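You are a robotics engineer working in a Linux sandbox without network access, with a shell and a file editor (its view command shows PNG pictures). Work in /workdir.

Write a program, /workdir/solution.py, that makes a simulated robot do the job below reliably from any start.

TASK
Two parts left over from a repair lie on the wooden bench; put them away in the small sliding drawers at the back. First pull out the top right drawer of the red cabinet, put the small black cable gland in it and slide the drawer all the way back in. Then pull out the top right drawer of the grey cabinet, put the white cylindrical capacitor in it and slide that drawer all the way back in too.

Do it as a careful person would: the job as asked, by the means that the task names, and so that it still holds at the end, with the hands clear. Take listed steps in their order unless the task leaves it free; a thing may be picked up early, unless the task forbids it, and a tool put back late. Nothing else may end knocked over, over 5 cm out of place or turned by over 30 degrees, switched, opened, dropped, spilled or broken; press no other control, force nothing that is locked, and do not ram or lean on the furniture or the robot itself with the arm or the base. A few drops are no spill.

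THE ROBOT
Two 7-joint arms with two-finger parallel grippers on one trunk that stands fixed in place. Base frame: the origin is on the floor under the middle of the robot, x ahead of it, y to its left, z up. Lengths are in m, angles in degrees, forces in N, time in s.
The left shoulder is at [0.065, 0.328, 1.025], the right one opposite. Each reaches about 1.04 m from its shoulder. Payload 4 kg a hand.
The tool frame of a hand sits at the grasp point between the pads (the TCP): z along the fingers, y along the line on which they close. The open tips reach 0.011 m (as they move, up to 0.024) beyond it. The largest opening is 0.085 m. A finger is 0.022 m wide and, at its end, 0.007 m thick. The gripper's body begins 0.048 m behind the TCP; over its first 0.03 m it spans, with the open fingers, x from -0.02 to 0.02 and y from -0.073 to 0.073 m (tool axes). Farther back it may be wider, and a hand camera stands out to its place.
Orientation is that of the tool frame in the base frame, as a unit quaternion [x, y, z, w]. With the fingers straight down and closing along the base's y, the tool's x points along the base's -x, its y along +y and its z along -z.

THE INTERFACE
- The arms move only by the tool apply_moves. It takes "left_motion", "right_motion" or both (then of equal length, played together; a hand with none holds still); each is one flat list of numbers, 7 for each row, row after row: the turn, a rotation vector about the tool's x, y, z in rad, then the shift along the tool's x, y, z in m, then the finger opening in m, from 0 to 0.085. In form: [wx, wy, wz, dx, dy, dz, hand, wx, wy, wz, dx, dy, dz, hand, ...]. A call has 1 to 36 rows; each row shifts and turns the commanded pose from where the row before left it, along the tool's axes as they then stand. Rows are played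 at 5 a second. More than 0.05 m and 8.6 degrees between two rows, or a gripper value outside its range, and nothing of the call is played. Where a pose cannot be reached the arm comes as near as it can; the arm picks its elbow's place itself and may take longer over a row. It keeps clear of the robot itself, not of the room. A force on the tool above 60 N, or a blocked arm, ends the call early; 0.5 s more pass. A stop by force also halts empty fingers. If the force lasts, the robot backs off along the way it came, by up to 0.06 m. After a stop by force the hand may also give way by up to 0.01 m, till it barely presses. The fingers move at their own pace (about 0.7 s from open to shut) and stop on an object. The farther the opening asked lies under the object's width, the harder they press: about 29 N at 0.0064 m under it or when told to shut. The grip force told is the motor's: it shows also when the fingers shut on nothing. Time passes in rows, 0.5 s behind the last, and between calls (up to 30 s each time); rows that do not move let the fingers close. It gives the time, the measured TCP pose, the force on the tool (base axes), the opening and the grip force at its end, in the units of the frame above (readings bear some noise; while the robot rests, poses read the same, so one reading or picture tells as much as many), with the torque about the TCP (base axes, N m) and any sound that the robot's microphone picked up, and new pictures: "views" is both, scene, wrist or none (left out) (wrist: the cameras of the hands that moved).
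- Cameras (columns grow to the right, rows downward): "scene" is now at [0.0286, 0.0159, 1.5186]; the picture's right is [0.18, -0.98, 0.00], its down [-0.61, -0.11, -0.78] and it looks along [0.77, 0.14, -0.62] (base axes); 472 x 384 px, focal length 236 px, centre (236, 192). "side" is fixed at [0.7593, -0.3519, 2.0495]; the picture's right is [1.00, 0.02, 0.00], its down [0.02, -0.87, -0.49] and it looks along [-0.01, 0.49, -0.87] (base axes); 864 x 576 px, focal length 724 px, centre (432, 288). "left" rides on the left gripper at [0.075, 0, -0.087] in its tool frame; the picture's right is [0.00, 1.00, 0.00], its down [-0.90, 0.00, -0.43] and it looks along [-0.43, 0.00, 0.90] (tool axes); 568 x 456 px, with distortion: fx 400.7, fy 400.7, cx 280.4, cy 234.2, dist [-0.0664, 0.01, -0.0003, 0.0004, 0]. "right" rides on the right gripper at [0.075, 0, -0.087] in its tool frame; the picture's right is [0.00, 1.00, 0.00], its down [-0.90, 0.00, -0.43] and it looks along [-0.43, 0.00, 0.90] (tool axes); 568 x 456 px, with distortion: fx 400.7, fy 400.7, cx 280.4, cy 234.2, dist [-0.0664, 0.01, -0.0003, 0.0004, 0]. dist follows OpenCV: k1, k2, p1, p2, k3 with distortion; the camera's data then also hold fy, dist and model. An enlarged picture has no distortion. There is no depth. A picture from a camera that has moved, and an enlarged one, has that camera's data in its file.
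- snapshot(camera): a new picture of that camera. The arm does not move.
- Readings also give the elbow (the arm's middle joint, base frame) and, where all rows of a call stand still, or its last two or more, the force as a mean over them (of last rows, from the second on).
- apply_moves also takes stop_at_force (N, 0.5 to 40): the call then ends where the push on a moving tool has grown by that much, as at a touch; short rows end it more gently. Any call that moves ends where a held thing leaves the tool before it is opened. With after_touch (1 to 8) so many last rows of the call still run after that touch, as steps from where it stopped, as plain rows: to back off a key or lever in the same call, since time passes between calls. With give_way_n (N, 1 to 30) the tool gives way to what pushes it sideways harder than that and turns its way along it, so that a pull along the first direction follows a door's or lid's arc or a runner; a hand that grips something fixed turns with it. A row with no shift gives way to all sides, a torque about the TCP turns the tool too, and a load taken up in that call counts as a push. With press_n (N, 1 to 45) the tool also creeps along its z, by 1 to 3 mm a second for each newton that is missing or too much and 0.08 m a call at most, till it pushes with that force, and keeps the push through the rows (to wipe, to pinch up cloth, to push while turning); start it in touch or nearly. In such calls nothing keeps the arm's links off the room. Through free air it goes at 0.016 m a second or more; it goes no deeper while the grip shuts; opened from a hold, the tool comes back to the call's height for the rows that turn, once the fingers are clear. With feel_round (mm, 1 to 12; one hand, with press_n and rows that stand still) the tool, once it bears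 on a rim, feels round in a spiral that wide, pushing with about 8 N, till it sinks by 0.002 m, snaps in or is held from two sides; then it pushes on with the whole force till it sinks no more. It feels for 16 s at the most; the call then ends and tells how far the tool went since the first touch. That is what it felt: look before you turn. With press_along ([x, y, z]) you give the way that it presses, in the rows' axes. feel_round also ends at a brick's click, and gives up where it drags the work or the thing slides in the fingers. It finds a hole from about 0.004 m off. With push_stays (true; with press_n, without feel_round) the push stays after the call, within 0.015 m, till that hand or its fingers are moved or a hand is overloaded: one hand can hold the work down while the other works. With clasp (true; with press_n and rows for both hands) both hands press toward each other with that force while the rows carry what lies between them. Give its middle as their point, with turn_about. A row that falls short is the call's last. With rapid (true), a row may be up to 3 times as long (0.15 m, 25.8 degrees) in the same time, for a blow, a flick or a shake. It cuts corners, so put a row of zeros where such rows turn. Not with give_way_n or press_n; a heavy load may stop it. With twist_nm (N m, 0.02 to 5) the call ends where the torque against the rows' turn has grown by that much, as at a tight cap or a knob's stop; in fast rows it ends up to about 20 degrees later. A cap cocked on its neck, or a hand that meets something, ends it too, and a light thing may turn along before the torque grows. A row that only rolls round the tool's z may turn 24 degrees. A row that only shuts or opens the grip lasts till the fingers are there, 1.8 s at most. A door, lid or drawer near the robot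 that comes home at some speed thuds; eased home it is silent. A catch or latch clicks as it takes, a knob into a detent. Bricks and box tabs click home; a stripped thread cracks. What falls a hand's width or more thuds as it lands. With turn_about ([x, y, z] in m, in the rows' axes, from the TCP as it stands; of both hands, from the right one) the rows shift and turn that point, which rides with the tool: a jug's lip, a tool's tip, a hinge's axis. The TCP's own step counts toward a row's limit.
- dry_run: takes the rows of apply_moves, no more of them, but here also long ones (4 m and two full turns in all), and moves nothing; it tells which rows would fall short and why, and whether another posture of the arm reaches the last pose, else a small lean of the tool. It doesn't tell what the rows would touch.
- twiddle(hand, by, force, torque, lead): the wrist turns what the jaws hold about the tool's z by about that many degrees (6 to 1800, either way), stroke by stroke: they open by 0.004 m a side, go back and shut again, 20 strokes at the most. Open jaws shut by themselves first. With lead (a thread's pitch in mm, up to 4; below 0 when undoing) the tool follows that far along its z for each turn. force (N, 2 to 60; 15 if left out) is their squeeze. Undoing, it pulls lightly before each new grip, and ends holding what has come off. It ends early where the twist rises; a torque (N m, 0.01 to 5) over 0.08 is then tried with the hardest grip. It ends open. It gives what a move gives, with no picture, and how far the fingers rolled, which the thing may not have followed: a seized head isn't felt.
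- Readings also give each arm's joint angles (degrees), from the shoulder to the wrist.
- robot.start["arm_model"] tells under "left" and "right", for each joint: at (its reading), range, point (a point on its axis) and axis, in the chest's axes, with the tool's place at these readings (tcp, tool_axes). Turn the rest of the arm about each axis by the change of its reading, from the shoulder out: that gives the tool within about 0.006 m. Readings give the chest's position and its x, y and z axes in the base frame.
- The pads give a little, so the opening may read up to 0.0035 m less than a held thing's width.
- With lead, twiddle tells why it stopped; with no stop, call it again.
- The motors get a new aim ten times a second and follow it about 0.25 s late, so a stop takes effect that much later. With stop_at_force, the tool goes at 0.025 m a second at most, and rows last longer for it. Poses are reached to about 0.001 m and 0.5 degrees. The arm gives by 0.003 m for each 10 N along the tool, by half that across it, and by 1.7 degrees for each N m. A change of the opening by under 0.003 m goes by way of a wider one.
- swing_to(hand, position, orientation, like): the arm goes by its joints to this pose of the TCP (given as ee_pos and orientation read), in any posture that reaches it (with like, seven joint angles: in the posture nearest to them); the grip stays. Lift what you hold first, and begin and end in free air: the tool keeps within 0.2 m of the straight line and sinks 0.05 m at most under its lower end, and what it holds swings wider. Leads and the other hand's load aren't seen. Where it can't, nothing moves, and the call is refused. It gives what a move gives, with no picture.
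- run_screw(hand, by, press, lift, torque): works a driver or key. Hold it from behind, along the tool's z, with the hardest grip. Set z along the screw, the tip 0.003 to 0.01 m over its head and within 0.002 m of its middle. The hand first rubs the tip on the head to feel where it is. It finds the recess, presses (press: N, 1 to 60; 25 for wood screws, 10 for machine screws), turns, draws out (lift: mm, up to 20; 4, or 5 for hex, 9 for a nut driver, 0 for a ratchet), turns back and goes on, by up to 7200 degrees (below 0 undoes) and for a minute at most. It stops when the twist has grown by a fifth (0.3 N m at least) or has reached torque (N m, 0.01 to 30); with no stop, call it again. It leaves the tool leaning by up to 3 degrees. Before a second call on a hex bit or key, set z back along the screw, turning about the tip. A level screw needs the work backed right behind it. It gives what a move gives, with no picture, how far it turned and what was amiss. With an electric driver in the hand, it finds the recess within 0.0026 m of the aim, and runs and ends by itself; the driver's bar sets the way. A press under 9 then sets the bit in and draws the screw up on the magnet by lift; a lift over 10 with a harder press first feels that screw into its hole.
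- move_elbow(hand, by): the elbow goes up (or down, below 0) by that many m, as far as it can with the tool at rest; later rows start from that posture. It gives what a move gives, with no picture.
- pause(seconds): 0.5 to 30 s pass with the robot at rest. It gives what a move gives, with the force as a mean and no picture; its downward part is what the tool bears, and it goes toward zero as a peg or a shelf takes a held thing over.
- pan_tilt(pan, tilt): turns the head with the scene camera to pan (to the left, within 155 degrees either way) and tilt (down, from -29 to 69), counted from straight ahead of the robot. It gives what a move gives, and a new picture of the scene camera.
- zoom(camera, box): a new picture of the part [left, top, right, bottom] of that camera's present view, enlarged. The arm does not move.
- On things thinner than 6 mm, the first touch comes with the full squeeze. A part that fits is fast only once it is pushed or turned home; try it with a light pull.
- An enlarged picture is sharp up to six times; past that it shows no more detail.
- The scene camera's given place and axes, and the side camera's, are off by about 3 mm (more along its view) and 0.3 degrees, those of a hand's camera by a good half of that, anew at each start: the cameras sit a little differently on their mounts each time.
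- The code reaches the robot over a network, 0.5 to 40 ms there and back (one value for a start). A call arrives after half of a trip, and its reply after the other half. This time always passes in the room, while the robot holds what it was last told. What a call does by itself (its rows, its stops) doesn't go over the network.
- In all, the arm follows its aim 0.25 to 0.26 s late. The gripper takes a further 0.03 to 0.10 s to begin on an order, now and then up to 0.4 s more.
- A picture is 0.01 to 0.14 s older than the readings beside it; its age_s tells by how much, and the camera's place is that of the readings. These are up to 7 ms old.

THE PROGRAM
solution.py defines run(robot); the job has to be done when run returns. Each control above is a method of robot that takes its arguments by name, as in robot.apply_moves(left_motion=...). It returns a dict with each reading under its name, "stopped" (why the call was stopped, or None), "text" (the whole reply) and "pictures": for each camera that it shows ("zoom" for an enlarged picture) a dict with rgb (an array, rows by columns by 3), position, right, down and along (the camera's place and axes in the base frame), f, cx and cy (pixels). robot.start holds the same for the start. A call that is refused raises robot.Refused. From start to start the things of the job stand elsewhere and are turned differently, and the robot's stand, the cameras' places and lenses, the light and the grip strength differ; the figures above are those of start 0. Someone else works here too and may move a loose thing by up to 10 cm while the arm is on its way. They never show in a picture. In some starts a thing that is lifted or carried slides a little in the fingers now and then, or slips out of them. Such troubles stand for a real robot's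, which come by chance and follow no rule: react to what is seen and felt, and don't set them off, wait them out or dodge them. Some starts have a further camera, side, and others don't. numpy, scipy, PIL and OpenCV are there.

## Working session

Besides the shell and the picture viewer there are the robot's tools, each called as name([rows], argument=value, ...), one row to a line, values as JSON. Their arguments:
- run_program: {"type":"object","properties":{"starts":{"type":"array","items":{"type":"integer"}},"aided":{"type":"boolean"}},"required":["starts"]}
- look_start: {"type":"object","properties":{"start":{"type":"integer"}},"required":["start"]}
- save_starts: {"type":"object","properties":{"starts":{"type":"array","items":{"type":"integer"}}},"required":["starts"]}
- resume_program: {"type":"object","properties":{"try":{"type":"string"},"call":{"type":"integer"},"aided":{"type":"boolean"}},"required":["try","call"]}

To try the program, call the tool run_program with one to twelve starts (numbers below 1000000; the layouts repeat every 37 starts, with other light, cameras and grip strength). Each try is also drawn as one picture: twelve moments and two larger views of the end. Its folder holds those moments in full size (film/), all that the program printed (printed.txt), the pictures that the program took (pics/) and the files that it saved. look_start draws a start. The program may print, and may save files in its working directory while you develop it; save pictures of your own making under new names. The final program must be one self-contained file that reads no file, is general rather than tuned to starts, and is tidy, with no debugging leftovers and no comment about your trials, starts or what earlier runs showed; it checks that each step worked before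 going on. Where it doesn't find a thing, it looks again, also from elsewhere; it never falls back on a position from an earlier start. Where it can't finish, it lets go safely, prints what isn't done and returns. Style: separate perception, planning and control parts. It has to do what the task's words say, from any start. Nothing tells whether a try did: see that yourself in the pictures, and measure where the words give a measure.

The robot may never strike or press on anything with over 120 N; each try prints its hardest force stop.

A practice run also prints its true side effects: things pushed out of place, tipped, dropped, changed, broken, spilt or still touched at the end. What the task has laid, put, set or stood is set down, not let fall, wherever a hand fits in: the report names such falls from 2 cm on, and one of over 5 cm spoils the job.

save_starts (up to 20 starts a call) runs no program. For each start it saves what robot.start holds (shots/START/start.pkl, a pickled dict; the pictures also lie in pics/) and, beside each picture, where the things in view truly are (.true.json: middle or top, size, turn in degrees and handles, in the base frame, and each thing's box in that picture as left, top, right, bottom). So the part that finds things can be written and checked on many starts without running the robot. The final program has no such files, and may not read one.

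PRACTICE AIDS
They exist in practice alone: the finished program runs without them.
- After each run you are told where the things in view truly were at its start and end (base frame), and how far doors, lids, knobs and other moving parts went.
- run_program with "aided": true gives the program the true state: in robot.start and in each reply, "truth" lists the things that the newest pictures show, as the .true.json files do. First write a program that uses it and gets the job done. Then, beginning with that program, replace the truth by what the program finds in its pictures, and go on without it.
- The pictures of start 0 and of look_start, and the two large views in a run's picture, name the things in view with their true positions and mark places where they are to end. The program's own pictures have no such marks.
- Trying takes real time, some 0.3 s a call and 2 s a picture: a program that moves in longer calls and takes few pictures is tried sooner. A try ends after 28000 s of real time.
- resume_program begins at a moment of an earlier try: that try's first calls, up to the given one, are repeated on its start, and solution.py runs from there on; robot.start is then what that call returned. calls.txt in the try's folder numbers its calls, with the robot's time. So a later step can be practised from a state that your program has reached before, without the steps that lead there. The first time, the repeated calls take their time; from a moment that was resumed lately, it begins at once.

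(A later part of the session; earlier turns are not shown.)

```bash
cd /workdir/dev; cat 2_plan.py
```

```text
# ======================================================================================
# Planning
# ======================================================================================

TAB_TILT = 60                       # of the hand when it looks at a drawer and pulls it
STATION = (-0.18, 0.0, 0.12)        # where the hand waits before a drawer, in the drawer's frame
ABOVE_DRAWER = 0.145                # height of the TCP over the floor before it goes in
HOVER = 0.075                       # height over a grasp from which the hand looks at the part
PATH_MARGIN = 0.04
PLACE_TILTS = (35, 40, 45, 50, 55, 60, 65)
PICK_TILTS = (-15, -5, 5, 15, 25, 35, 45, 55)
TOPPLING_LEAN = 38                  # a tall part let go at this lean comes to lie


def turns(axis, degrees):
    return Rotation.from_rotvec(np.radians(degrees)[:, None] * axis).as_matrix()


class Kinematics:
    """One arm as a chain of shoulder, elbow and wrist. Postures are rows of 7 joint angles."""

    # The elbow's swivel from its highest place, and the signs of the shoulder's and wrist's bends.
    BRANCHES = np.array(list(product(np.arange(-60, 61, 12.0), (1, -1), (1, -1))))

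    def __init__(self, model, chest_position, chest_axes):
        to_base = np.array(chest_axes, float)
        self.limits = np.array(model["range"], float)
        self.points = np.array(model["point"]) @ to_base + chest_position
        self.axes = np.array(model["axis"]) @ to_base
        self.tcp = np.array(model["tcp"]) @ to_base + chest_position
        self.tool = (np.array(model["tool_axes"]) @ to_base).T
        points, axes, tcp, tool = self.chain(-np.array([model["at"]], float))
        self.points, self.axes, self.tcp, self.tool = points[0], unit(axes[0]), tcp[0], tool[0]
        self.straight = self.tool[:, 2]
        along = (np.vstack([self.points[[1, 3, 5]], self.tcp]) - self.points[0]) @ self.straight
        self.shoulder = self.points[0] + along[0] * self.straight
        self.upper, self.fore, self.hand = np.diff(along)
        self.hand_balls = HAND_BALLS

    def carry(self, held):
        """Counts a part, given in the tool frame, as a piece of the hand; None empties the hand."""
        load = [[*held.along(t * held.part.length), held.part.radius] for t in (0.1, 0.9)] if held else []
        self.hand_balls = np.vstack([HAND_BALLS, *load])

    def chain(self, postures):
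        """The joints' points and axes, the TCP and the tool's axes for each posture."""
        turn = np.tile(np.eye(3), (len(postures), 1, 1))
        shift = np.zeros((len(postures), 3))
        points, axes = [], []
        for point, axis, angles in zip(self.points, self.axes, postures.T):
            points.append(turn @ point + shift)
            axes.append(turn @ axis)
            turn = turn @ turns(unit(axis), angles)
            shift = points[-1] - turn @ point
        return np.stack(points, 1), np.stack(axes, 1), turn @ self.tcp + shift, turn @ self.tool

    def balls(self, postures):
        """Centres and radii of balls that cover the arm: 3 + 5 on its links, then the hand's."""
        points, _, tcp, tool = self.chain(np.atleast_2d(postures))
        shoulder, elbow, wrist = points[:, 1], points[:, 3], points[:, 5]
        links = [shoulder + t * (elbow - shoulder) for t in (0.4, 0.6, 0.8)]
        links += [elbow + t * (wrist - elbow) for t in (0, 0.25, 0.5, 0.75, 1)]
        hand = tcp[:, None] + np.einsum("nij,kj->nki", tool, self.hand_balls[:, :3])
        radii = np.r_[0.06, 0.065, 0.07, 0.075, 0.065, 0.055, 0.055, 0.06, self.hand_balls[:, 3]]
        return np.concatenate([np.stack(links, 1), hand], 1), radii

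    def stretch(self, position, axes):
        """The distance from shoulder to wrist as a share of the greatest."""
        wrist = position - self.hand * axes[:, 2]
        return np.linalg.norm(wrist - self.shoulder) / (self.upper + self.fore)

    def solve(self, position, axes):
        """Postures for a tool pose, one for each row of BRANCHES."""
        wrists = np.tile(position - self.hand * axes[:, 2], (len(self.BRANCHES), 1))
        rough = self.solve_without_offsets(wrists, axes)
        return self.solve_without_offsets(wrists + position - self.chain(rough)[2], axes)

    def solve_without_offsets(self, wrists, axes):
        swivel, shoulder_sign, wrist_sign = self.BRANCHES.T
        line = wrists - self.shoulder
        span, way = np.linalg.norm(line, axis=1, keepdims=True), unit(line)
        cos = np.clip((self.upper ** 2 + span ** 2 - self.fore ** 2) / (2 * self.upper * span), -1, 1)
        outward = np.einsum("nij,nj->ni", turns(way, swivel), unit(UP - way * way[:, 2:]))
        upper = cos * way + np.sqrt(1 - cos ** 2) * outward
        aims = (upper, unit(line - self.upper * upper), np.tile(axes[:, 2], (len(line), 1)))
        frame, angles = np.tile(np.eye(3), (len(line), 1, 1)), []
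        for joint, aim, sign in zip((0, 2, 4), aims, (shoulder_sign, np.ones(len(line)), wrist_sign)):
            local = np.einsum("nji,nj->ni", frame, aim)
            bend = sign[:, None] * np.cross(self.axes[joint + 1], self.straight)
            roll = self.angle(bend, local, self.axes[joint])
            pitch = sign * np.degrees(np.arccos(np.clip(local @ self.straight, -1, 1)))
            frame = frame @ turns(self.axes[joint], roll) @ turns(self.axes[joint + 1], pitch)
            angles += [roll, pitch]
        local = np.einsum("nji,j->ni", frame, axes[:, 0])
        return np.column_stack(angles + [self.angle(self.tool[:, 0], local, self.axes[6])])

    @staticmethod
    def angle(start, end, axis):
        return np.degrees(np.arctan2(np.cross(start, end) @ axis, np.sum(start * end, -1)))

    def slack(self, postures):
        """How far each posture keeps from the joints' ends."""
        return np.minimum(postures - self.limits[:, 0], self.limits[:, 1] - postures).min(-1)


def box_distance(points, low, high):
    beyond = np.maximum(np.subtract(low, points), np.subtract(points, high))
    return np.linalg.norm(np.maximum(beyond, 0), axis=-1) + np.minimum(beyond.max(-1), 0)


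class Room:
    """What the arms have to keep clear of."""

    def __init__(self, level):
        self.level = level          # the hand and forearm stay above this height
        self.row = None             # a frame on the cabinets' front, at the bench's height
        self.open_drawers = {}
        self.clutter = None
        self.parts = {}

    def set_clutter(self, heights):
        """Takes the heights of the things on the bench, on the grid of BENCH_X by BENCH_Y."""
        layers = np.arange(0, 0.5, BENCH_CELL)
        free = layers >= heights[:, :, None]
        self.clutter = ndimage.distance_transform_edt(free) * BENCH_CELL - BENCH_CELL / 2

    def to_things(self, points, ignored=None):
        """Distances from points to the loose things."""
        distance = np.full(points.shape[:-1], 1.0)
        if self.clutter is not None:
            cells = (self.row.local(points) - [BENCH_X[0], BENCH_Y[0], 0]) / BENCH_CELL
            distance = ndimage.map_coordinates(self.clutter, np.moveaxis(cells, -1, 0), order=1, cval=1.0)
        for part, seen in self.parts.items():
            if part is not ignored:
                for spot in np.linspace(0.2, 0.9, 3) * part.length:
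                    gap = np.linalg.norm(points - seen.along(spot), axis=-1) - part.radius
                    distance = np.minimum(distance, gap)
        return distance

    def to_furniture(self, points):
        """Distances from points to the cabinets, the wall behind them and any open drawer."""
        if self.row is None:
            return np.full(points.shape[:-1], 1.0)
        local = self.row.local(points)
        distance = np.minimum(box_distance(local, (-TAB_LENGTH, -5, -5), (5, 5, CABINET_HEIGHT)),
                              CABINET_DEPTH - local[..., 0])
        for drawer in self.open_drawers.values():
            low = (-DRAWER_TRAVEL - TAB_LENGTH, -FRONT_WIDTH / 2, 0)
            high = (0, FRONT_WIDTH / 2, DRAWER_RIM)
            distance = np.minimum(distance, box_distance(drawer.local(points), low, high))
        return distance


@dataclass(frozen=True)
class Grasp:
    side: str
    position: np.ndarray
    azimuth: float
    tilt: float
    held: Sighting          # the part in the tool frame
    posture: np.ndarray = None

    @property
    def axes(self):
        return tool_axes(self.azimuth, self.tilt)

    def poses(self):
        return [(self.position + HOVER * UP, self.axes), (self.position, self.axes)]


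@dataclass(frozen=True)
class Release:
    """How a held part goes into a drawer: the hand's tilt and the TCP in the drawer's frame."""
    tilt: float
    spot: np.ndarray
    fall: float

    def poses(self, drawer):
        axes = tool_axes(drawer.yaw, self.tilt)
        above = (self.spot[0] - 0.025, 0, ABOVE_DRAWER)
        return [(drawer.place(above), axes), (drawer.place(self.spot), axes)]


def drawer_poses(drawer):
    """The station before a drawer, and the two ends of the pull."""
    axes = tool_axes(drawer.yaw, TAB_TILT)
    spots = (STATION, (STATION[0], 0, TAB_HEIGHT), (-0.02, 0, TAB_HEIGHT))
    return [(drawer.place(spot), axes) for spot in spots]


def grasp_at(side, seen, azimuth, tilt, hold):
    """The grasp that closes the pads' lowest corner on the part's axis, at hold from its foot."""
    axes, tip = tool_axes(azimuth, tilt), tip_reach(seen.part.widths[1])
    pad = np.array([-0.006 * np.clip(tilt / 30, -1, 1), 0, tip - (0.006 if seen.standing else 0.007)])
    position = seen.along(hold) - axes @ pad
    held = replace(seen, foot=(seen.foot - position) @ axes, axis=seen.axis @ axes)
    return Grasp(side, position, azimuth, tilt, held)


def adjusted(grasp, expected, seen):
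    """The grasp carried over to a newer sighting of its part, or None if the two differ too much."""
    turn = 0.0 if seen.standing else (azimuth_of(seen.axis) - azimuth_of(expected.axis) + 180) % 360 - 180
    if seen.standing != expected.standing or np.linalg.norm(seen.centre - expected.centre) > 0.02 or abs(turn) > 20:
        return None
    axes = tool_axes(grasp.azimuth + turn, grasp.tilt)
    return replace(grasp, position=seen.foot - axes @ grasp.held.foot, azimuth=grasp.azimuth + turn)


def release_for(held, tilt):
    """Where to let go of a held part at this tilt, or None if it would not come to rest well.

    The finger linkage is wider than the drawer, so its rim limits how deep the hand goes.
    """
    part, axes = held.part, tool_axes(0, tilt)
    hung = replace(held, foot=axes @ held.foot, axis=axes @ held.axis)
    outline = hung.outline()
    lean = np.degrees(np.arccos(abs(hung.axis[2])))
    if part.must_lie and lean < TOPPLING_LEAN:
        return None
    height = max(0.0535 + (tilt - 45) * 0.00042, -outline[:, 2].min())
    depth = min(-0.060, -0.022 - outline[:, 0].max())
    if depth < -0.080 or depth + outline[:, 0].min() < 0.015 - DRAWER_TRAVEL:
        return None
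    resting = part.middle if lean < 25 and hung.axis[2] > 0 else part.radius
    return Release(tilt, np.array([depth, 0, height]), height + hung.centre[2] - resting)


class Planner:
    """Chooses hands, grasps, postures and paths that keep clear of the room and the robot."""

    def __init__(self, start, room):
        self.room = room
        self.chest = np.array(start["chest position"])
        self.arms = {side: Kinematics(start["arm_model"][side], self.chest, start["chest axes"])
                     for side in SIDES}
        self.postures = {side: np.array(start[side + "_joint angles"]) for side in SIDES}

    def clearance(self, side, postures, ignored=None, working=False, alone=False):
        """The arm's least distance from anything, for each posture.

        A working hand is meant to come near the furniture. With alone, the other arm is left out.
        """
        centres, radii = self.arms[side].balls(postures)
        distance = self.room.to_things(centres, ignored)
        fixed = self.room.to_furniture(centres)
        fixed[:, 3:] = np.minimum(fixed[:, 3:], centres[:, 3:, 2] - self.room.level)
        if working:
            fixed[:, 8:] += PATH_MARGIN
        distance = np.minimum(distance, fixed)
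        to_mast = box_distance(centres - self.chest, (-0.10, -0.07, -1), (0.07, 0.07, 0.56))
        distance = np.minimum(distance, to_mast)
        to_upper_arm = np.linalg.norm(centres[:, 7:, None] - centres[:, None, :2], axis=-1).min(-1)
        to_bases = [box_distance(centres[:, 7:] - arm.shoulder, -UP, 0 * UP) for arm in self.arms.values()]
        distance[:, 7:] = np.minimum(distance[:, 7:], np.min([to_upper_arm, *to_bases], 0) - 0.055)
        if not alone:
            other = SIDES[1 - SIDES.index(side)]
            their_centres, their_radii = self.arms[other].balls(self.postures[other])
            to_other = np.linalg.norm(centres[:, :, None] - their_centres[0], axis=-1) - their_radii
            distance = np.minimum(distance, to_other.min(-1))
        return (distance - radii).min(-1)

    def posture_for(self, side, poses, ignored=None):
        """The best posture at the first pose from which the hand can go on through the others.

        Returns its cost and the posture, or None.
        """
        arm = self.arms[side]
        stretches = [arm.stretch(*pose) for pose in poses]
        if max(stretches) > 0.982 or min(stretches) < 0.36:
            return None
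        postures, swivel = np.stack([arm.solve(*pose) for pose in poses]), arm.BRANCHES[:, 0]
        slack = arm.slack(postures).min(0)
        sweep = np.ptp(postures, axis=0).max(-1)
        usable = (slack > 5) & (sweep < 90)
        if not usable.any():
            return None
        postures, swivel, slack, sweep = postures[:, usable], swivel[usable], slack[usable], sweep[usable]
        clearance = np.min([self.clearance(side, at, ignored, working=i > 0, alone=True)
                            for i, at in enumerate(postures)], 0)
        cost = (3 * np.clip(1 - clearance / 0.06, 0, None) ** 2 + np.clip(1 - slack / 25, 0, 1)
                + 0.5 * (swivel / 60) ** 2 + (sweep / 90) ** 2
                + 0.5 * np.clip(1 - np.abs(postures[..., 5]).min(0) / 20, 0, 1)
                + np.linalg.norm(postures[0] - self.postures[side], axis=-1) / 300
                + 10 * max(max(stretches) - 0.93, 0) + 3 * max(0.5 - min(stretches), 0))
        cost[clearance < 0.004] = np.inf
        best = np.argmin(cost)
        return (cost[best], postures[0, best]) if np.isfinite(cost[best]) else None

    def parking(self, side):
        """A pose beside the trunk, high and out of the head's view."""
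        azimuth = 100 if side == "left" else -100
        position = self.arms[side].shoulder + 0.60 * heading(azimuth) + 0.25 * UP
        return position, tool_axes(azimuth, 45)

    def hand_for(self, drawer):
        """The hand that works this drawer best."""
        options = {side: self.posture_for(side, drawer_poses(drawer)) for side in SIDES}
        options = {side: option[0] + 10 * np.linalg.norm(drawer.origin - self.arms[side].shoulder)
                   for side, option in options.items() if option}
        if not options:
            raise Trouble("neither hand reaches the drawer")
        return min(options, key=options.get)

    def grasp_options(self, side, seen):
        if seen.standing:
            azimuths, holds = np.arange(-180, 180, 15.0), (seen.part.hold_standing,)
        else:
            azimuths, holds = azimuth_of(seen.axis) + np.array([0, 180]), seen.part.holds_lying
        return [[grasp_at(side, seen, azimuth, tilt, hold) for azimuth in azimuths]
                for tilt, hold in product(PICK_TILTS, holds)]

    def ranked(self, grasps, extra_cost):
        """The reachable ones of these grasps with their postures and costs."""
        for grasp in grasps:
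            option = self.posture_for(grasp.side, grasp.poses(), grasp.held.part)
            if option:
                yield option[0] + extra_cost, replace(grasp, posture=option[1])

    def placing_costs(self, side, drawer):
        """The cost of going into the drawer at each tilt that this hand can do it with."""
        costs = {}
        for tilt in PLACE_TILTS:
            option = self.posture_for(side, Release(tilt, np.array([-0.06, 0, 0.055]), 0).poses(drawer))
            if option:
                costs[tilt] = option[0]
        return costs

    @staticmethod
    def best_release(held, costs):
        """The cost and the way of releasing a held part that lets it fall least, or None."""
        releases = [release_for(held, tilt) for tilt in costs]
        options = [(0.5 * costs[r.tilt] + 60 * r.fall + 150 * max(r.fall - 0.018, 0), r)
                   for r in releases if r and r.fall < 0.04]
        return min(options, key=lambda option: option[0], default=None)

    def grasps_for_drawer(self, seen, drawer, preferred):
        """Costs and grasps with which the part can be put into the drawer, the best first."""
        options = []
        for side in SIDES:
            costs = self.placing_costs(side, drawer)
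            for alike in self.grasp_options(side, seen) if costs else ():
                for group in ([alike] if seen.standing else [[grasp] for grasp in alike]):
                    release = self.best_release(group[0].held, costs)
                    if release:
                        options += self.ranked(group, release[0] + (side != preferred))
        return sorted(options, key=lambda option: option[0])

    def path(self, side, goal, ignored=None):
        """Postures that lead from the arm's present one to goal on clear straight stretches."""
        arm, start = self.arms[side], self.postures[side]
        ends = self.clearance(side, np.array([start, goal]), ignored)

        def clear(corners, margin):
            steps = np.vstack([np.linspace(a, b, int(np.abs(b - a).max() / 3) + 2)
                               for a, b in zip(corners, corners[1:])])
            from_ends = np.abs(steps[:, None] - np.array([start, goal])).max(-1)
            needed = np.minimum(margin, (ends - 0.003 + 0.001 * from_ends).min(-1))
            return np.all(self.clearance(side, steps, ignored) >= needed)

        random = np.random.default_rng(0)
        routes = [[start, goal]]
        for shares, spread in product(((0.5,), (0.25,), (0.75,), (0.2, 0.8)), (10, 20, 35)):
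            for _ in range(40):
                vias = [start + share * (goal - start) + random.normal(0, spread, 7) for share in shares]
                if arm.slack(np.array(vias)).min() > 5:
                    routes.append([start, *vias, goal])
        routes.sort(key=lambda corners: np.linalg.norm(np.diff(corners, axis=0), axis=1).sum())
        for margin in (PATH_MARGIN, PATH_MARGIN / 2):
            for corners in routes:
                if clear(corners, margin):
                    return corners
        raise Trouble("no clear path for the %s arm" % side)
```

```bash
cd /workdir/dev; cat 3_control.py trace.py; cat cam.py tplan.py sheet.py; ls /workdir /workdir/runs /workdir/shots
```

```text
# ======================================================================================
# Control
# ======================================================================================

TOUCH_FORCE = 3.5
PICK_OPENING = 0.070
TAB_OPENING = 0.064         # the fingers straddle the tab and bear on the drawer's front alone
ATTEMPTS = 6


class Lost(Trouble):
    """The part has left the hand."""


class Body:
    """The robot's controls, with the latest readings and the poses the hands were last sent to."""

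    def __init__(self, robot):
        self.robot = robot
        self.readings = dict(robot.start)
        self.aims = {side: self.pose(side) for side in SIDES}
        self.openings = {side: FULL_OPENING for side in SIDES}

    def call(self, control, **arguments):
        try:
            reply = getattr(self.robot, control)(**arguments)
        except self.robot.Refused as refusal:
            raise Trouble("%s was refused: %s" % (control, refusal)) from None
        self.readings.update({name: value for name, value in reply.items() if value is not None})
        return reply

    def pose(self, side):
        return (np.array(self.readings[side + "_ee_pos"], float),
                Rotation.from_quat(self.readings[side + "_orientation"]).as_matrix())

    def posture(self, side):
        return np.array(self.readings[side + "_joint angles"], float)

    def gap(self, side):
        return self.readings[side + "_finger_gap"]

    def look(self, camera):
        return Picture(self.call("snapshot", camera=camera)["pictures"][camera])

    def zoom(self, camera, box):
        return Picture(self.call("zoom", camera=camera, box=box)["pictures"]["zoom"])

    def turn_head(self, pan, tilt):
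        reply = self.call("pan_tilt", pan=float(np.clip(pan, -150, 150)), tilt=float(np.clip(tilt, -25, 68)))
        return Picture(reply["pictures"]["scene"])

    def play(self, side, rows, **options):
        """Plays rows of turns and shifts; returns why they were stopped, if they were."""
        motion = [float(value) for row in rows for value in (*row, self.openings[side])]
        return self.call("apply_moves", **{side + "_motion": motion}, **options)["stopped"]

    def grip(self, side, opening):
        self.openings[side] = float(np.clip(opening, 0, FULL_OPENING))
        self.play(side, np.zeros((5, 6)))
        return self.gap(side)

    def line(self, side, position, axes=None, step=0.02, guard=None):
        """Moves the TCP straight to a position. With guard, a push that great ends the move,
        and the answer tells whether it did."""
        start, start_axes = self.aims[side]
        axes = start_axes if axes is None else axes
        shift, turn = position - start, Rotation.from_matrix(start_axes.T @ axes).as_rotvec()
        count = int(np.clip(np.ceil(max(np.linalg.norm(shift) / step, np.linalg.norm(turn) / 0.1)), 1, 34))
        frames = start_axes @ Rotation.from_rotvec(np.outer(np.arange(count) / count, turn)).as_matrix()
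        rows = [np.r_[turn, shift @ frame] / count for frame in frames]
        if guard:
            stopped = self.play(side, rows, stop_at_force=guard)
        else:
            stopped = self.play(side, rows + [np.zeros(6)])
        reached = self.pose(side)[0]
        if not stopped and np.linalg.norm(reached - position) < 0.006:
            self.aims[side] = (np.array(position, float), axes)
            return False
        if guard and stopped and "as much as was asked" in stopped:
            share = np.clip((reached - start) @ shift / (shift @ shift), 0, 1)
            self.aims[side] = (start + share * shift, start_axes @ Rotation.from_rotvec(share * turn).as_matrix())
            return True
        self.aims[side] = self.pose(side)
        raise Trouble("the %s hand did not get there: %s" % (side, stopped or "it fell short"))

    def shift(self, side, by, **options):
        return self.line(side, self.aims[side][0] + by, **options)

    def swing(self, side, position, axes, posture):
        reply = self.call("swing_to", hand=side, position=position.tolist(), like=posture.tolist(),
                          orientation=Rotation.from_matrix(axes).as_quat().tolist())
        if reply["stopped"]:
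            self.aims[side] = self.pose(side)
            raise Trouble("the %s arm was stopped: %s" % (side, reply["stopped"]))
        self.aims[side] = (np.array(position, float), axes)


class Job:
    def __init__(self, robot):
        self.body = Body(robot)
        self.room = Room(level=min(self.body.pose(side)[0][2] for side in SIDES) + 0.02)
        self.planner = Planner(robot.start, self.room)
        self.eyes = Eyes(self.body, robot.start["head pan, tilt"][0])
        self.parked = set()
        self.drawers = {}

    # ---- moving about

    def update_planner(self):
        self.planner.postures = {side: self.body.posture(side) for side in SIDES}

    def travel(self, side, poses, ignored=None):
        """Takes the hand to the first of these poses, in a posture that suits them all."""
        self.update_planner()
        option = self.planner.posture_for(side, poses, ignored)
        if option is None:
            raise Trouble("the %s hand cannot get to its place" % side)
        corners = self.planner.path(side, option[1], ignored)
        stops = np.vstack([np.linspace(a, b, int(np.abs(b - a).max() / 40) + 2)[1:]
                           for a, b in zip(corners, corners[1:])])
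        _, _, positions, axes = self.planner.arms[side].chain(stops)
        positions[-1], axes[-1] = poses[0]
        self.parked.discard(side)
        for stop in zip(positions, axes, stops):
            self.body.swing(side, *stop)

    def park(self, *sides):
        for side in sides:
            if side not in self.parked:
                self.travel(side, [self.planner.parking(side)])
                self.parked.add(side)

    def take_turn(self, side):
        self.park(*(other for other in SIDES if other != side))

    def get_ready(self):
        """Takes the arms up and out of the view, and finds the cabinets."""
        for side in SIDES:
            self.body.shift(side, 0.09 * UP, step=0.01)
        self.park(*SIDES)
        cabinets = self.eyes.find_cabinets()
        self.room.row, self.room.level = cabinets["red"], cabinets["red"].origin[2]
        self.drawers = {colour: cabinet.moved((0, -1.5 * COLUMN_PITCH, TOP_DRAWER_FLOOR))
                        for colour, cabinet in cabinets.items()}

    def survey(self, parts):
        """Maps the bench with the arms out of the view, and finds these parts on it."""
        self.park(*SIDES)
        self.room.parts = self.eyes.find_parts(self.room.row, parts)
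        shoulders = [arm.shoulder for arm in self.planner.arms.values()]
        self.room.set_clutter(self.eyes.map_bench(self.room.row, self.room.parts.values(), shoulders))

    # ---- drawers

    def go_to_station(self, side, colour):
        self.take_turn(side)
        poses = drawer_poses(self.drawers[colour])
        if np.linalg.norm(self.body.aims[side][0] - poses[0][0]) < 0.16 and self.faces(side, poses[0][1]):
            self.body.line(side, *poses[0])
        else:
            self.travel(side, poses)

    def faces(self, side, axes):
        return Rotation.from_matrix(self.body.aims[side][1].T @ axes).magnitude() < np.radians(35)

    def at_tab(self, drawer, distance, opening):
        """The TCP's place when the open fingers' foremost corners are this far before a shut drawer."""
        tilt = np.radians(TAB_TILT)
        ahead = tip_reach(opening) * np.sin(tilt) + FINGER_HALF_WIDTH * np.cos(tilt)
        return drawer.place((FRONT_RECESS - ahead - distance, 0, TAB_HEIGHT - 0.001))

    def pinch_tab(self, side):
        if abs(self.body.grip(side, TAB_WIDTH - 0.012) - TAB_WIDTH) > 0.004:
            raise Trouble("the fingers missed the drawer's tab")

    def open_drawer(self, side, colour):
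        """Pulls the drawer out. Returns the TCP's place at which the fingers bear on it when shut."""
        body = self.body
        self.go_to_station(side, colour)
        body.grip(side, 0.078)
        drawer = self.drawers[colour] = self.eyes.refine_drawer(side, self.drawers[colour])
        inward, across, _ = drawer.axes
        body.line(side, self.at_tab(drawer, 0.04, TAB_WIDTH), tool_axes(drawer.yaw, TAB_TILT))
        if body.line(side, self.at_tab(drawer, 0.007, TAB_WIDTH), step=0.005, guard=TOUCH_FORCE):
            body.shift(side, -0.007 * inward)
        self.pinch_tab(side)
        for _ in range(2):
            body.shift(side, across * ((body.pose(side)[0] - body.aims[side][0]) @ across))
        drawer = drawer.moved((0, drawer.local(body.pose(side)[0])[1], 0))
        body.grip(side, TAB_OPENING)
        if not body.line(side, self.at_tab(drawer, -0.012, TAB_OPENING), step=0.002, guard=TOUCH_FORCE):
            raise Trouble("the drawer's front is not where it was seen")
        home = body.pose(side)[0]
        drawer = self.drawers[colour] = drawer.moved(((home - self.at_tab(drawer, 0, TAB_OPENING)) @ inward, 0, 0))
        body.line(side, self.at_tab(drawer, 0.003, TAB_WIDTH))
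        self.pinch_tab(side)
        start = body.pose(side)[0]
        self.room.open_drawers[colour] = drawer
        body.shift(side, -(DRAWER_TRAVEL - 0.012) * inward, step=0.005, guard=25)
        body.line(side, self.at_tab(drawer, DRAWER_TRAVEL + 0.009, TAB_WIDTH), step=0.002, guard=6)
        pulled, held = (start - body.pose(side)[0]) @ inward, abs(body.gap(side) - TAB_WIDTH) < 0.004
        body.grip(side, 0.078)
        body.shift(side, -0.025 * inward)
        self.go_to_station(side, colour)
        if not held or pulled < DRAWER_TRAVEL - 0.006:
            raise Trouble("the drawer did not come out")
        return home

    def shut_drawer(self, side, colour, home):
        body, drawer = self.body, self.drawers[colour]
        inward = drawer.axes[0]
        self.go_to_station(side, colour)
        body.grip(side, TAB_OPENING + 0.004)
        body.line(side, self.at_tab(drawer, DRAWER_TRAVEL + 0.035, TAB_OPENING))
        if not body.line(side, self.at_tab(drawer, 0.012, TAB_OPENING), step=0.005, guard=10):
            body.grip(side, TAB_OPENING)
            body.line(side, self.at_tab(drawer, -0.008, TAB_OPENING), step=0.002, guard=5)
        left_open = (home - body.pose(side)[0]) @ inward
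        body.line(side, self.at_tab(drawer, left_open + 0.035, TAB_OPENING), step=0.008)
        self.go_to_station(side, colour)
        if abs(left_open) > 0.0025:
            raise Trouble("the drawer stopped %.0f mm from shut" % (1000 * left_open))
        self.room.open_drawers.pop(colour, None)

    # ---- parts

    def holds(self, side, part):
        return part.widths[0] < self.body.gap(side) < part.widths[1]

    def pick(self, part, choose):
        """Picks the part up with the grasp that choose gives for a sighting of it."""
        body = self.body
        for _ in range(4):
            self.update_planner()
            grasp = choose(self.room.parts[part])
            side = grasp.side
            self.take_turn(side)
            self.travel(side, grasp.poses(), part)
            body.grip(side, PICK_OPENING)
            expected = self.room.parts.pop(part)
            seen = self.room.parts[part] = self.eyes.check_part(side, expected, self.room.level)
            grasp = adjusted(grasp, expected, seen)
            if grasp:
                break
        else:
            raise Trouble("the %s does not stay where it is seen" % part.name)
        hover, spot = (position for position, _ in grasp.poses())
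        body.line(side, spot + 0.045 * UP, grasp.axes, step=0.01)
        if body.line(side, spot, step=0.005, guard=TOUCH_FORCE):
            body.shift(side, 0.003 * UP)
        del self.room.parts[part]
        if body.aims[side][0][2] < spot[2] + 0.008:
            body.grip(side, 0)
        if not self.holds(side, part):
            body.grip(side, PICK_OPENING)
            body.line(side, hover)
            raise Trouble("the fingers missed the %s" % part.name)
        self.planner.arms[side].carry(grasp.held)
        return grasp

    def put_in(self, grasp, colour):
        body, side, drawer = self.body, grasp.side, self.drawers[colour]
        body.line(side, grasp.poses()[0][0], step=0.01)
        self.update_planner()
        release = self.planner.best_release(grasp.held, self.planner.placing_costs(side, drawer))[1]
        poses = release.poses(drawer)
        self.travel(side, poses)
        self.eyes.check_held(side, grasp.held)
        above, spot = poses[0][0], poses[1][0]
        if not self.holds(side, grasp.held.part):
            raise Lost("the %s slipped out" % grasp.held.part.name)
        if not body.line(side, spot + 0.015 * UP, step=0.005, guard=TOUCH_FORCE):
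            body.line(side, spot - 0.014 * UP, step=0.002, guard=TOUCH_FORCE)
        if body.aims[side][0][2] > spot[2] + 0.02:
            body.line(side, above)
            raise Trouble("something is in the way of the hand over the drawer")
        body.shift(side, np.clip(spot[2] - body.aims[side][0][2], 0.002, 0.005) * UP)
        body.grip(side, body.gap(side) + 0.008)
        self.planner.arms[side].carry(None)
        body.line(side, above, step=0.008)

    def put_away(self, part, colour, on_bench):
        self.survey(on_bench)
        self.update_planner()
        side = self.planner.hand_for(self.drawers[colour])
        home = self.open_drawer(side, colour)
        empty = self.body.look(side)
        grasp = self.pick(part, lambda seen: self.planner.grasps_for_drawer(seen, self.drawers[colour], side)[0][1])
        self.put_in(grasp, colour)
        self.go_to_station(side, colour)
        self.body.grip(side, 0.078)
        self.body.look(side)
        self.shut_drawer(side, colour, home)
        self.body.look(side)


def run(robot):
    job = Job(robot)
    job.get_ready()
    job.put_away(GLAND, "red", (GLAND, CAPACITOR))
    job.put_away(CAPACITOR, "grey", (CAPACITOR,))
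    job.park(*SIDES)


# ---- development trace
np.set_printoptions(precision=4, suppress=True, linewidth=200)
_call = Body.call
_print = print
def log(*a):
    with open('trace.txt', 'a') as f: _print(*a, file=f)
def print(*a):
    _print(*a); log(*a)
def _traced(self, control, **a):
    import sys
    who = [f.f_code.co_name for f in (sys._getframe(i) for i in range(1, 4)) if f.f_code.co_name not in ('play', 'run')]
    self.n = getattr(self, 'n', 0) + 1
    try:
        r = _call(self, control, **a)
    except Trouble as e:
        log(self.n, who, 'REFUSED', e); raise
    side = a.get('hand') or ('left' if 'left_motion' in a else 'right' if 'right_motion' in a else None)
    if side:
        log(self.n, '%.0fs' % r['time_s'], '<'.join(who[:2]), side[0], self.pose(side)[0], 'F', r[side + '_ft_force'], 'gap', r[side + '_finger_gap'],
              'q', np.round(self.posture(side)).astype(int), ('like d%.0f' % np.abs(self.posture(side) - a['like']).max()) if 'like' in a else '',
              ('TOUCH' if 'as much as was asked' in r['stopped'] else 'STOP ' + r['stopped']) if r['stopped'] else '', [l for l in r['text'].split('\n') if 'sound' in l or 'heard' in l] or '')
    else:
        log(self.n, '<'.join(who[:2]), control, a)
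    return r
Body.call = _traced
import numpy as np, cv2, json
np.set_printoptions(precision=4, suppress=True, linewidth=160)
def load(f):
    p={k:(np.array(v) if isinstance(v,list) else v) for k,v in json.load(open(f[:-4]+'.json')).items()}
    p['rgb']=cv2.imread(f)[:,:,::-1].copy(); return p
def project(p,X):
    d=np.asarray(X,float)-p['position']; z=d@p['along']; x=d@p['right']/z; y=d@p['down']/z
    if 'dist' in p:
        k1,k2,p1,p2,k3=p['dist']; r=x*x+y*y; g=1+k1*r+k2*r*r+k3*r**3
        x,y=x*g+2*p1*x*y+p2*(r+2*x*x), y*g+p1*(r+2*y*y)+2*p2*x*y
    return np.stack([p['cx']+p['f']*x,p['cy']+p.get('fy',p['f'])*y],-1)
def ray(p,uv):
    K=np.array([[p['f'],0,p['cx']],[0,p.get('fy',p['f']),p['cy']],[0,0,1.]])
    n=cv2.undistortPoints(np.array([[uv]],float),K,np.array(p.get('dist',np.zeros(5)),float))[0,0]
    return p['along']+n[0]*p['right']+n[1]*p['down']
def hit(p,uv,axis,val):
    r=ray(p,uv); return p['position']+r*(val-p['position'][axis])/r[axis]
def rect(p,P):
    uv=project(p,P).astype(np.float32)-0.5
    return cv2.remap(p['rgb'],uv[...,0],uv[...,1],cv2.INTER_CUBIC)
import pickle, json, time, sys
BENCH="""
BENCH_CELL = 0.0125
BENCH_X = np.arange(-0.75, 0.001, BENCH_CELL)
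BENCH_Y = np.arange(-1.0, 1.3, BENCH_CELL)
"""
exec(open('0_head.py').read()+BENCH+open('2_plan.py').read())
np.set_printoptions(precision=3, suppress=True, linewidth=170)
def truth(i):
    T={}
    for t in json.load(open(f'../shots/{i}/pics/000_scene.true.json'))['things']: T.setdefault(t['name'],t)
    return T
def setup(i):
    s=pickle.load(open(f'../shots/{i}/start.pkl','rb')); T=truth(i)
    D={}
    for k,n in (('red','third'),('grey','second')):
        t=T[n+' top right small parts cabinet drawer']; yaw=azimuth_of(-np.array(t['axis']))
        D[k]=Frame(np.array(t['handles'][0]),yaw).moved((0.008,0,-TAB_HEIGHT))
    room=Room(0.85); room.row=D['red'].moved((0,1.5*COLUMN_PITCH,-TOP_DRAWER_FLOOR))
    X,Y=np.meshgrid(BENCH_X,BENCH_Y,indexing='ij'); H=np.zeros(X.shape)
    for x,y in ((-.37,-.2945),(-.402,-.4375)): H[(np.abs(X-x)<.08)&(np.abs(Y-y)<.06)]=.29
    room.set_clutter(H)
    S={p:Sighting(p,np.array([*T[p.name]['centre'][:2],0.85]),UP) for p in (GLAND,CAPACITOR)}
    room.parts=dict(S)
    return s,D,room,S
if __name__=='__main__':
  for i in [0,1,3,4,6,8,15,18,20,21,22]:
    s,D,room,S=setup(i); P=Planner(s,room)
    if i==0:
        k=P.arms['right']; print(k.shoulder,k.upper,k.fore,k.hand,k.straight)
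        print(k.chain(np.array([[34.4,56,57.1,47.3,-49.5,32.9,6.2]]))[2],'meas 0.9366 -0.1554 1.1116')
        q=k.solve(np.array([.8,-.155,1.2]),tool_axes(0,60)); c=k.chain(q); print('ik err',np.abs(c[2]-[.8,-.155,1.2]).max(),np.abs(c[3]-tool_axes(0,60)).max())
    for side in SIDES:
        P.postures[side]=P.posture_for(side,[P.parking(side)])[1]
    if i==0: print('park',P.postures)
    for k,p in (('red',GLAND),('grey',CAPACITOR)):
        t=time.time(); side=P.hand_for(D[k]); c,q=P.posture_for(side,drawer_poses(D[k])); park=P.postures[side]
        n=len(P.path(side,q)); P.postures[side]=q; room.open_drawers={k:D[k]}
        o=P.grasps_for_drawer(S[p],D[k],side)
        if o:
            g=o[0][1]; r=P.best_release(g.held,P.placing_costs(g.side,D[k]))[1]
            print(i,k,side,round(c,1),q.round(),n,'|',len(o),round(o[0][0],1),g.side,g.azimuth,g.tilt,g.posture.round(),len(P.path(g.side,g.posture,p)),'rel',r.tilt,r.spot[[0,2]],round(r.fall,3),round(time.time()-t,1))
        else: print(i,k,side,'NO GRASP')
        P.postures[side]=park; room.open_drawers={}
import cv2, numpy as np, sys, os
def sheet(fs,out,cols=3,w=568,h=456):
    ims=[]
    for f in fs:
        im=cv2.imread(f) if isinstance(f,str) else f
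        s=min(w/im.shape[1],h/im.shape[0]); im=cv2.resize(im,None,fx=s,fy=s,interpolation=cv2.INTER_AREA if s<1 else cv2.INTER_CUBIC)
        c=np.zeros((h,w,3),np.uint8); c[:im.shape[0],:im.shape[1]]=im[:h,:w]
        if isinstance(f,str): cv2.putText(c,os.path.basename(f)[:-4],(3,14),0,.5,(0,255,0),1)
        ims.append(c)
    while len(ims)%cols: ims.append(np.zeros((h,w,3),np.uint8))
    cv2.imwrite(out,np.vstack([np.hstack(ims[i:i+cols]) for i in range(0,len(ims),cols)]))
if __name__=='__main__':
    a=sys.argv; sheet(a[5:],a[1],int(a[2]),int(a[3]),int(a[4]))
/workdir:
dev
pics
runs
shots
solution.py
start0
tab.py

/workdir/runs:
003_start0
004_start0
005_start0
006_start0
007_start17
007_start18
007_start22
007_start4
007_start8

/workdir/shots:
0
1
10
11
12
13
14
15
16
17
18
19
20
21
22
23
24
25
26
3
4
5
6
7
8
9
```

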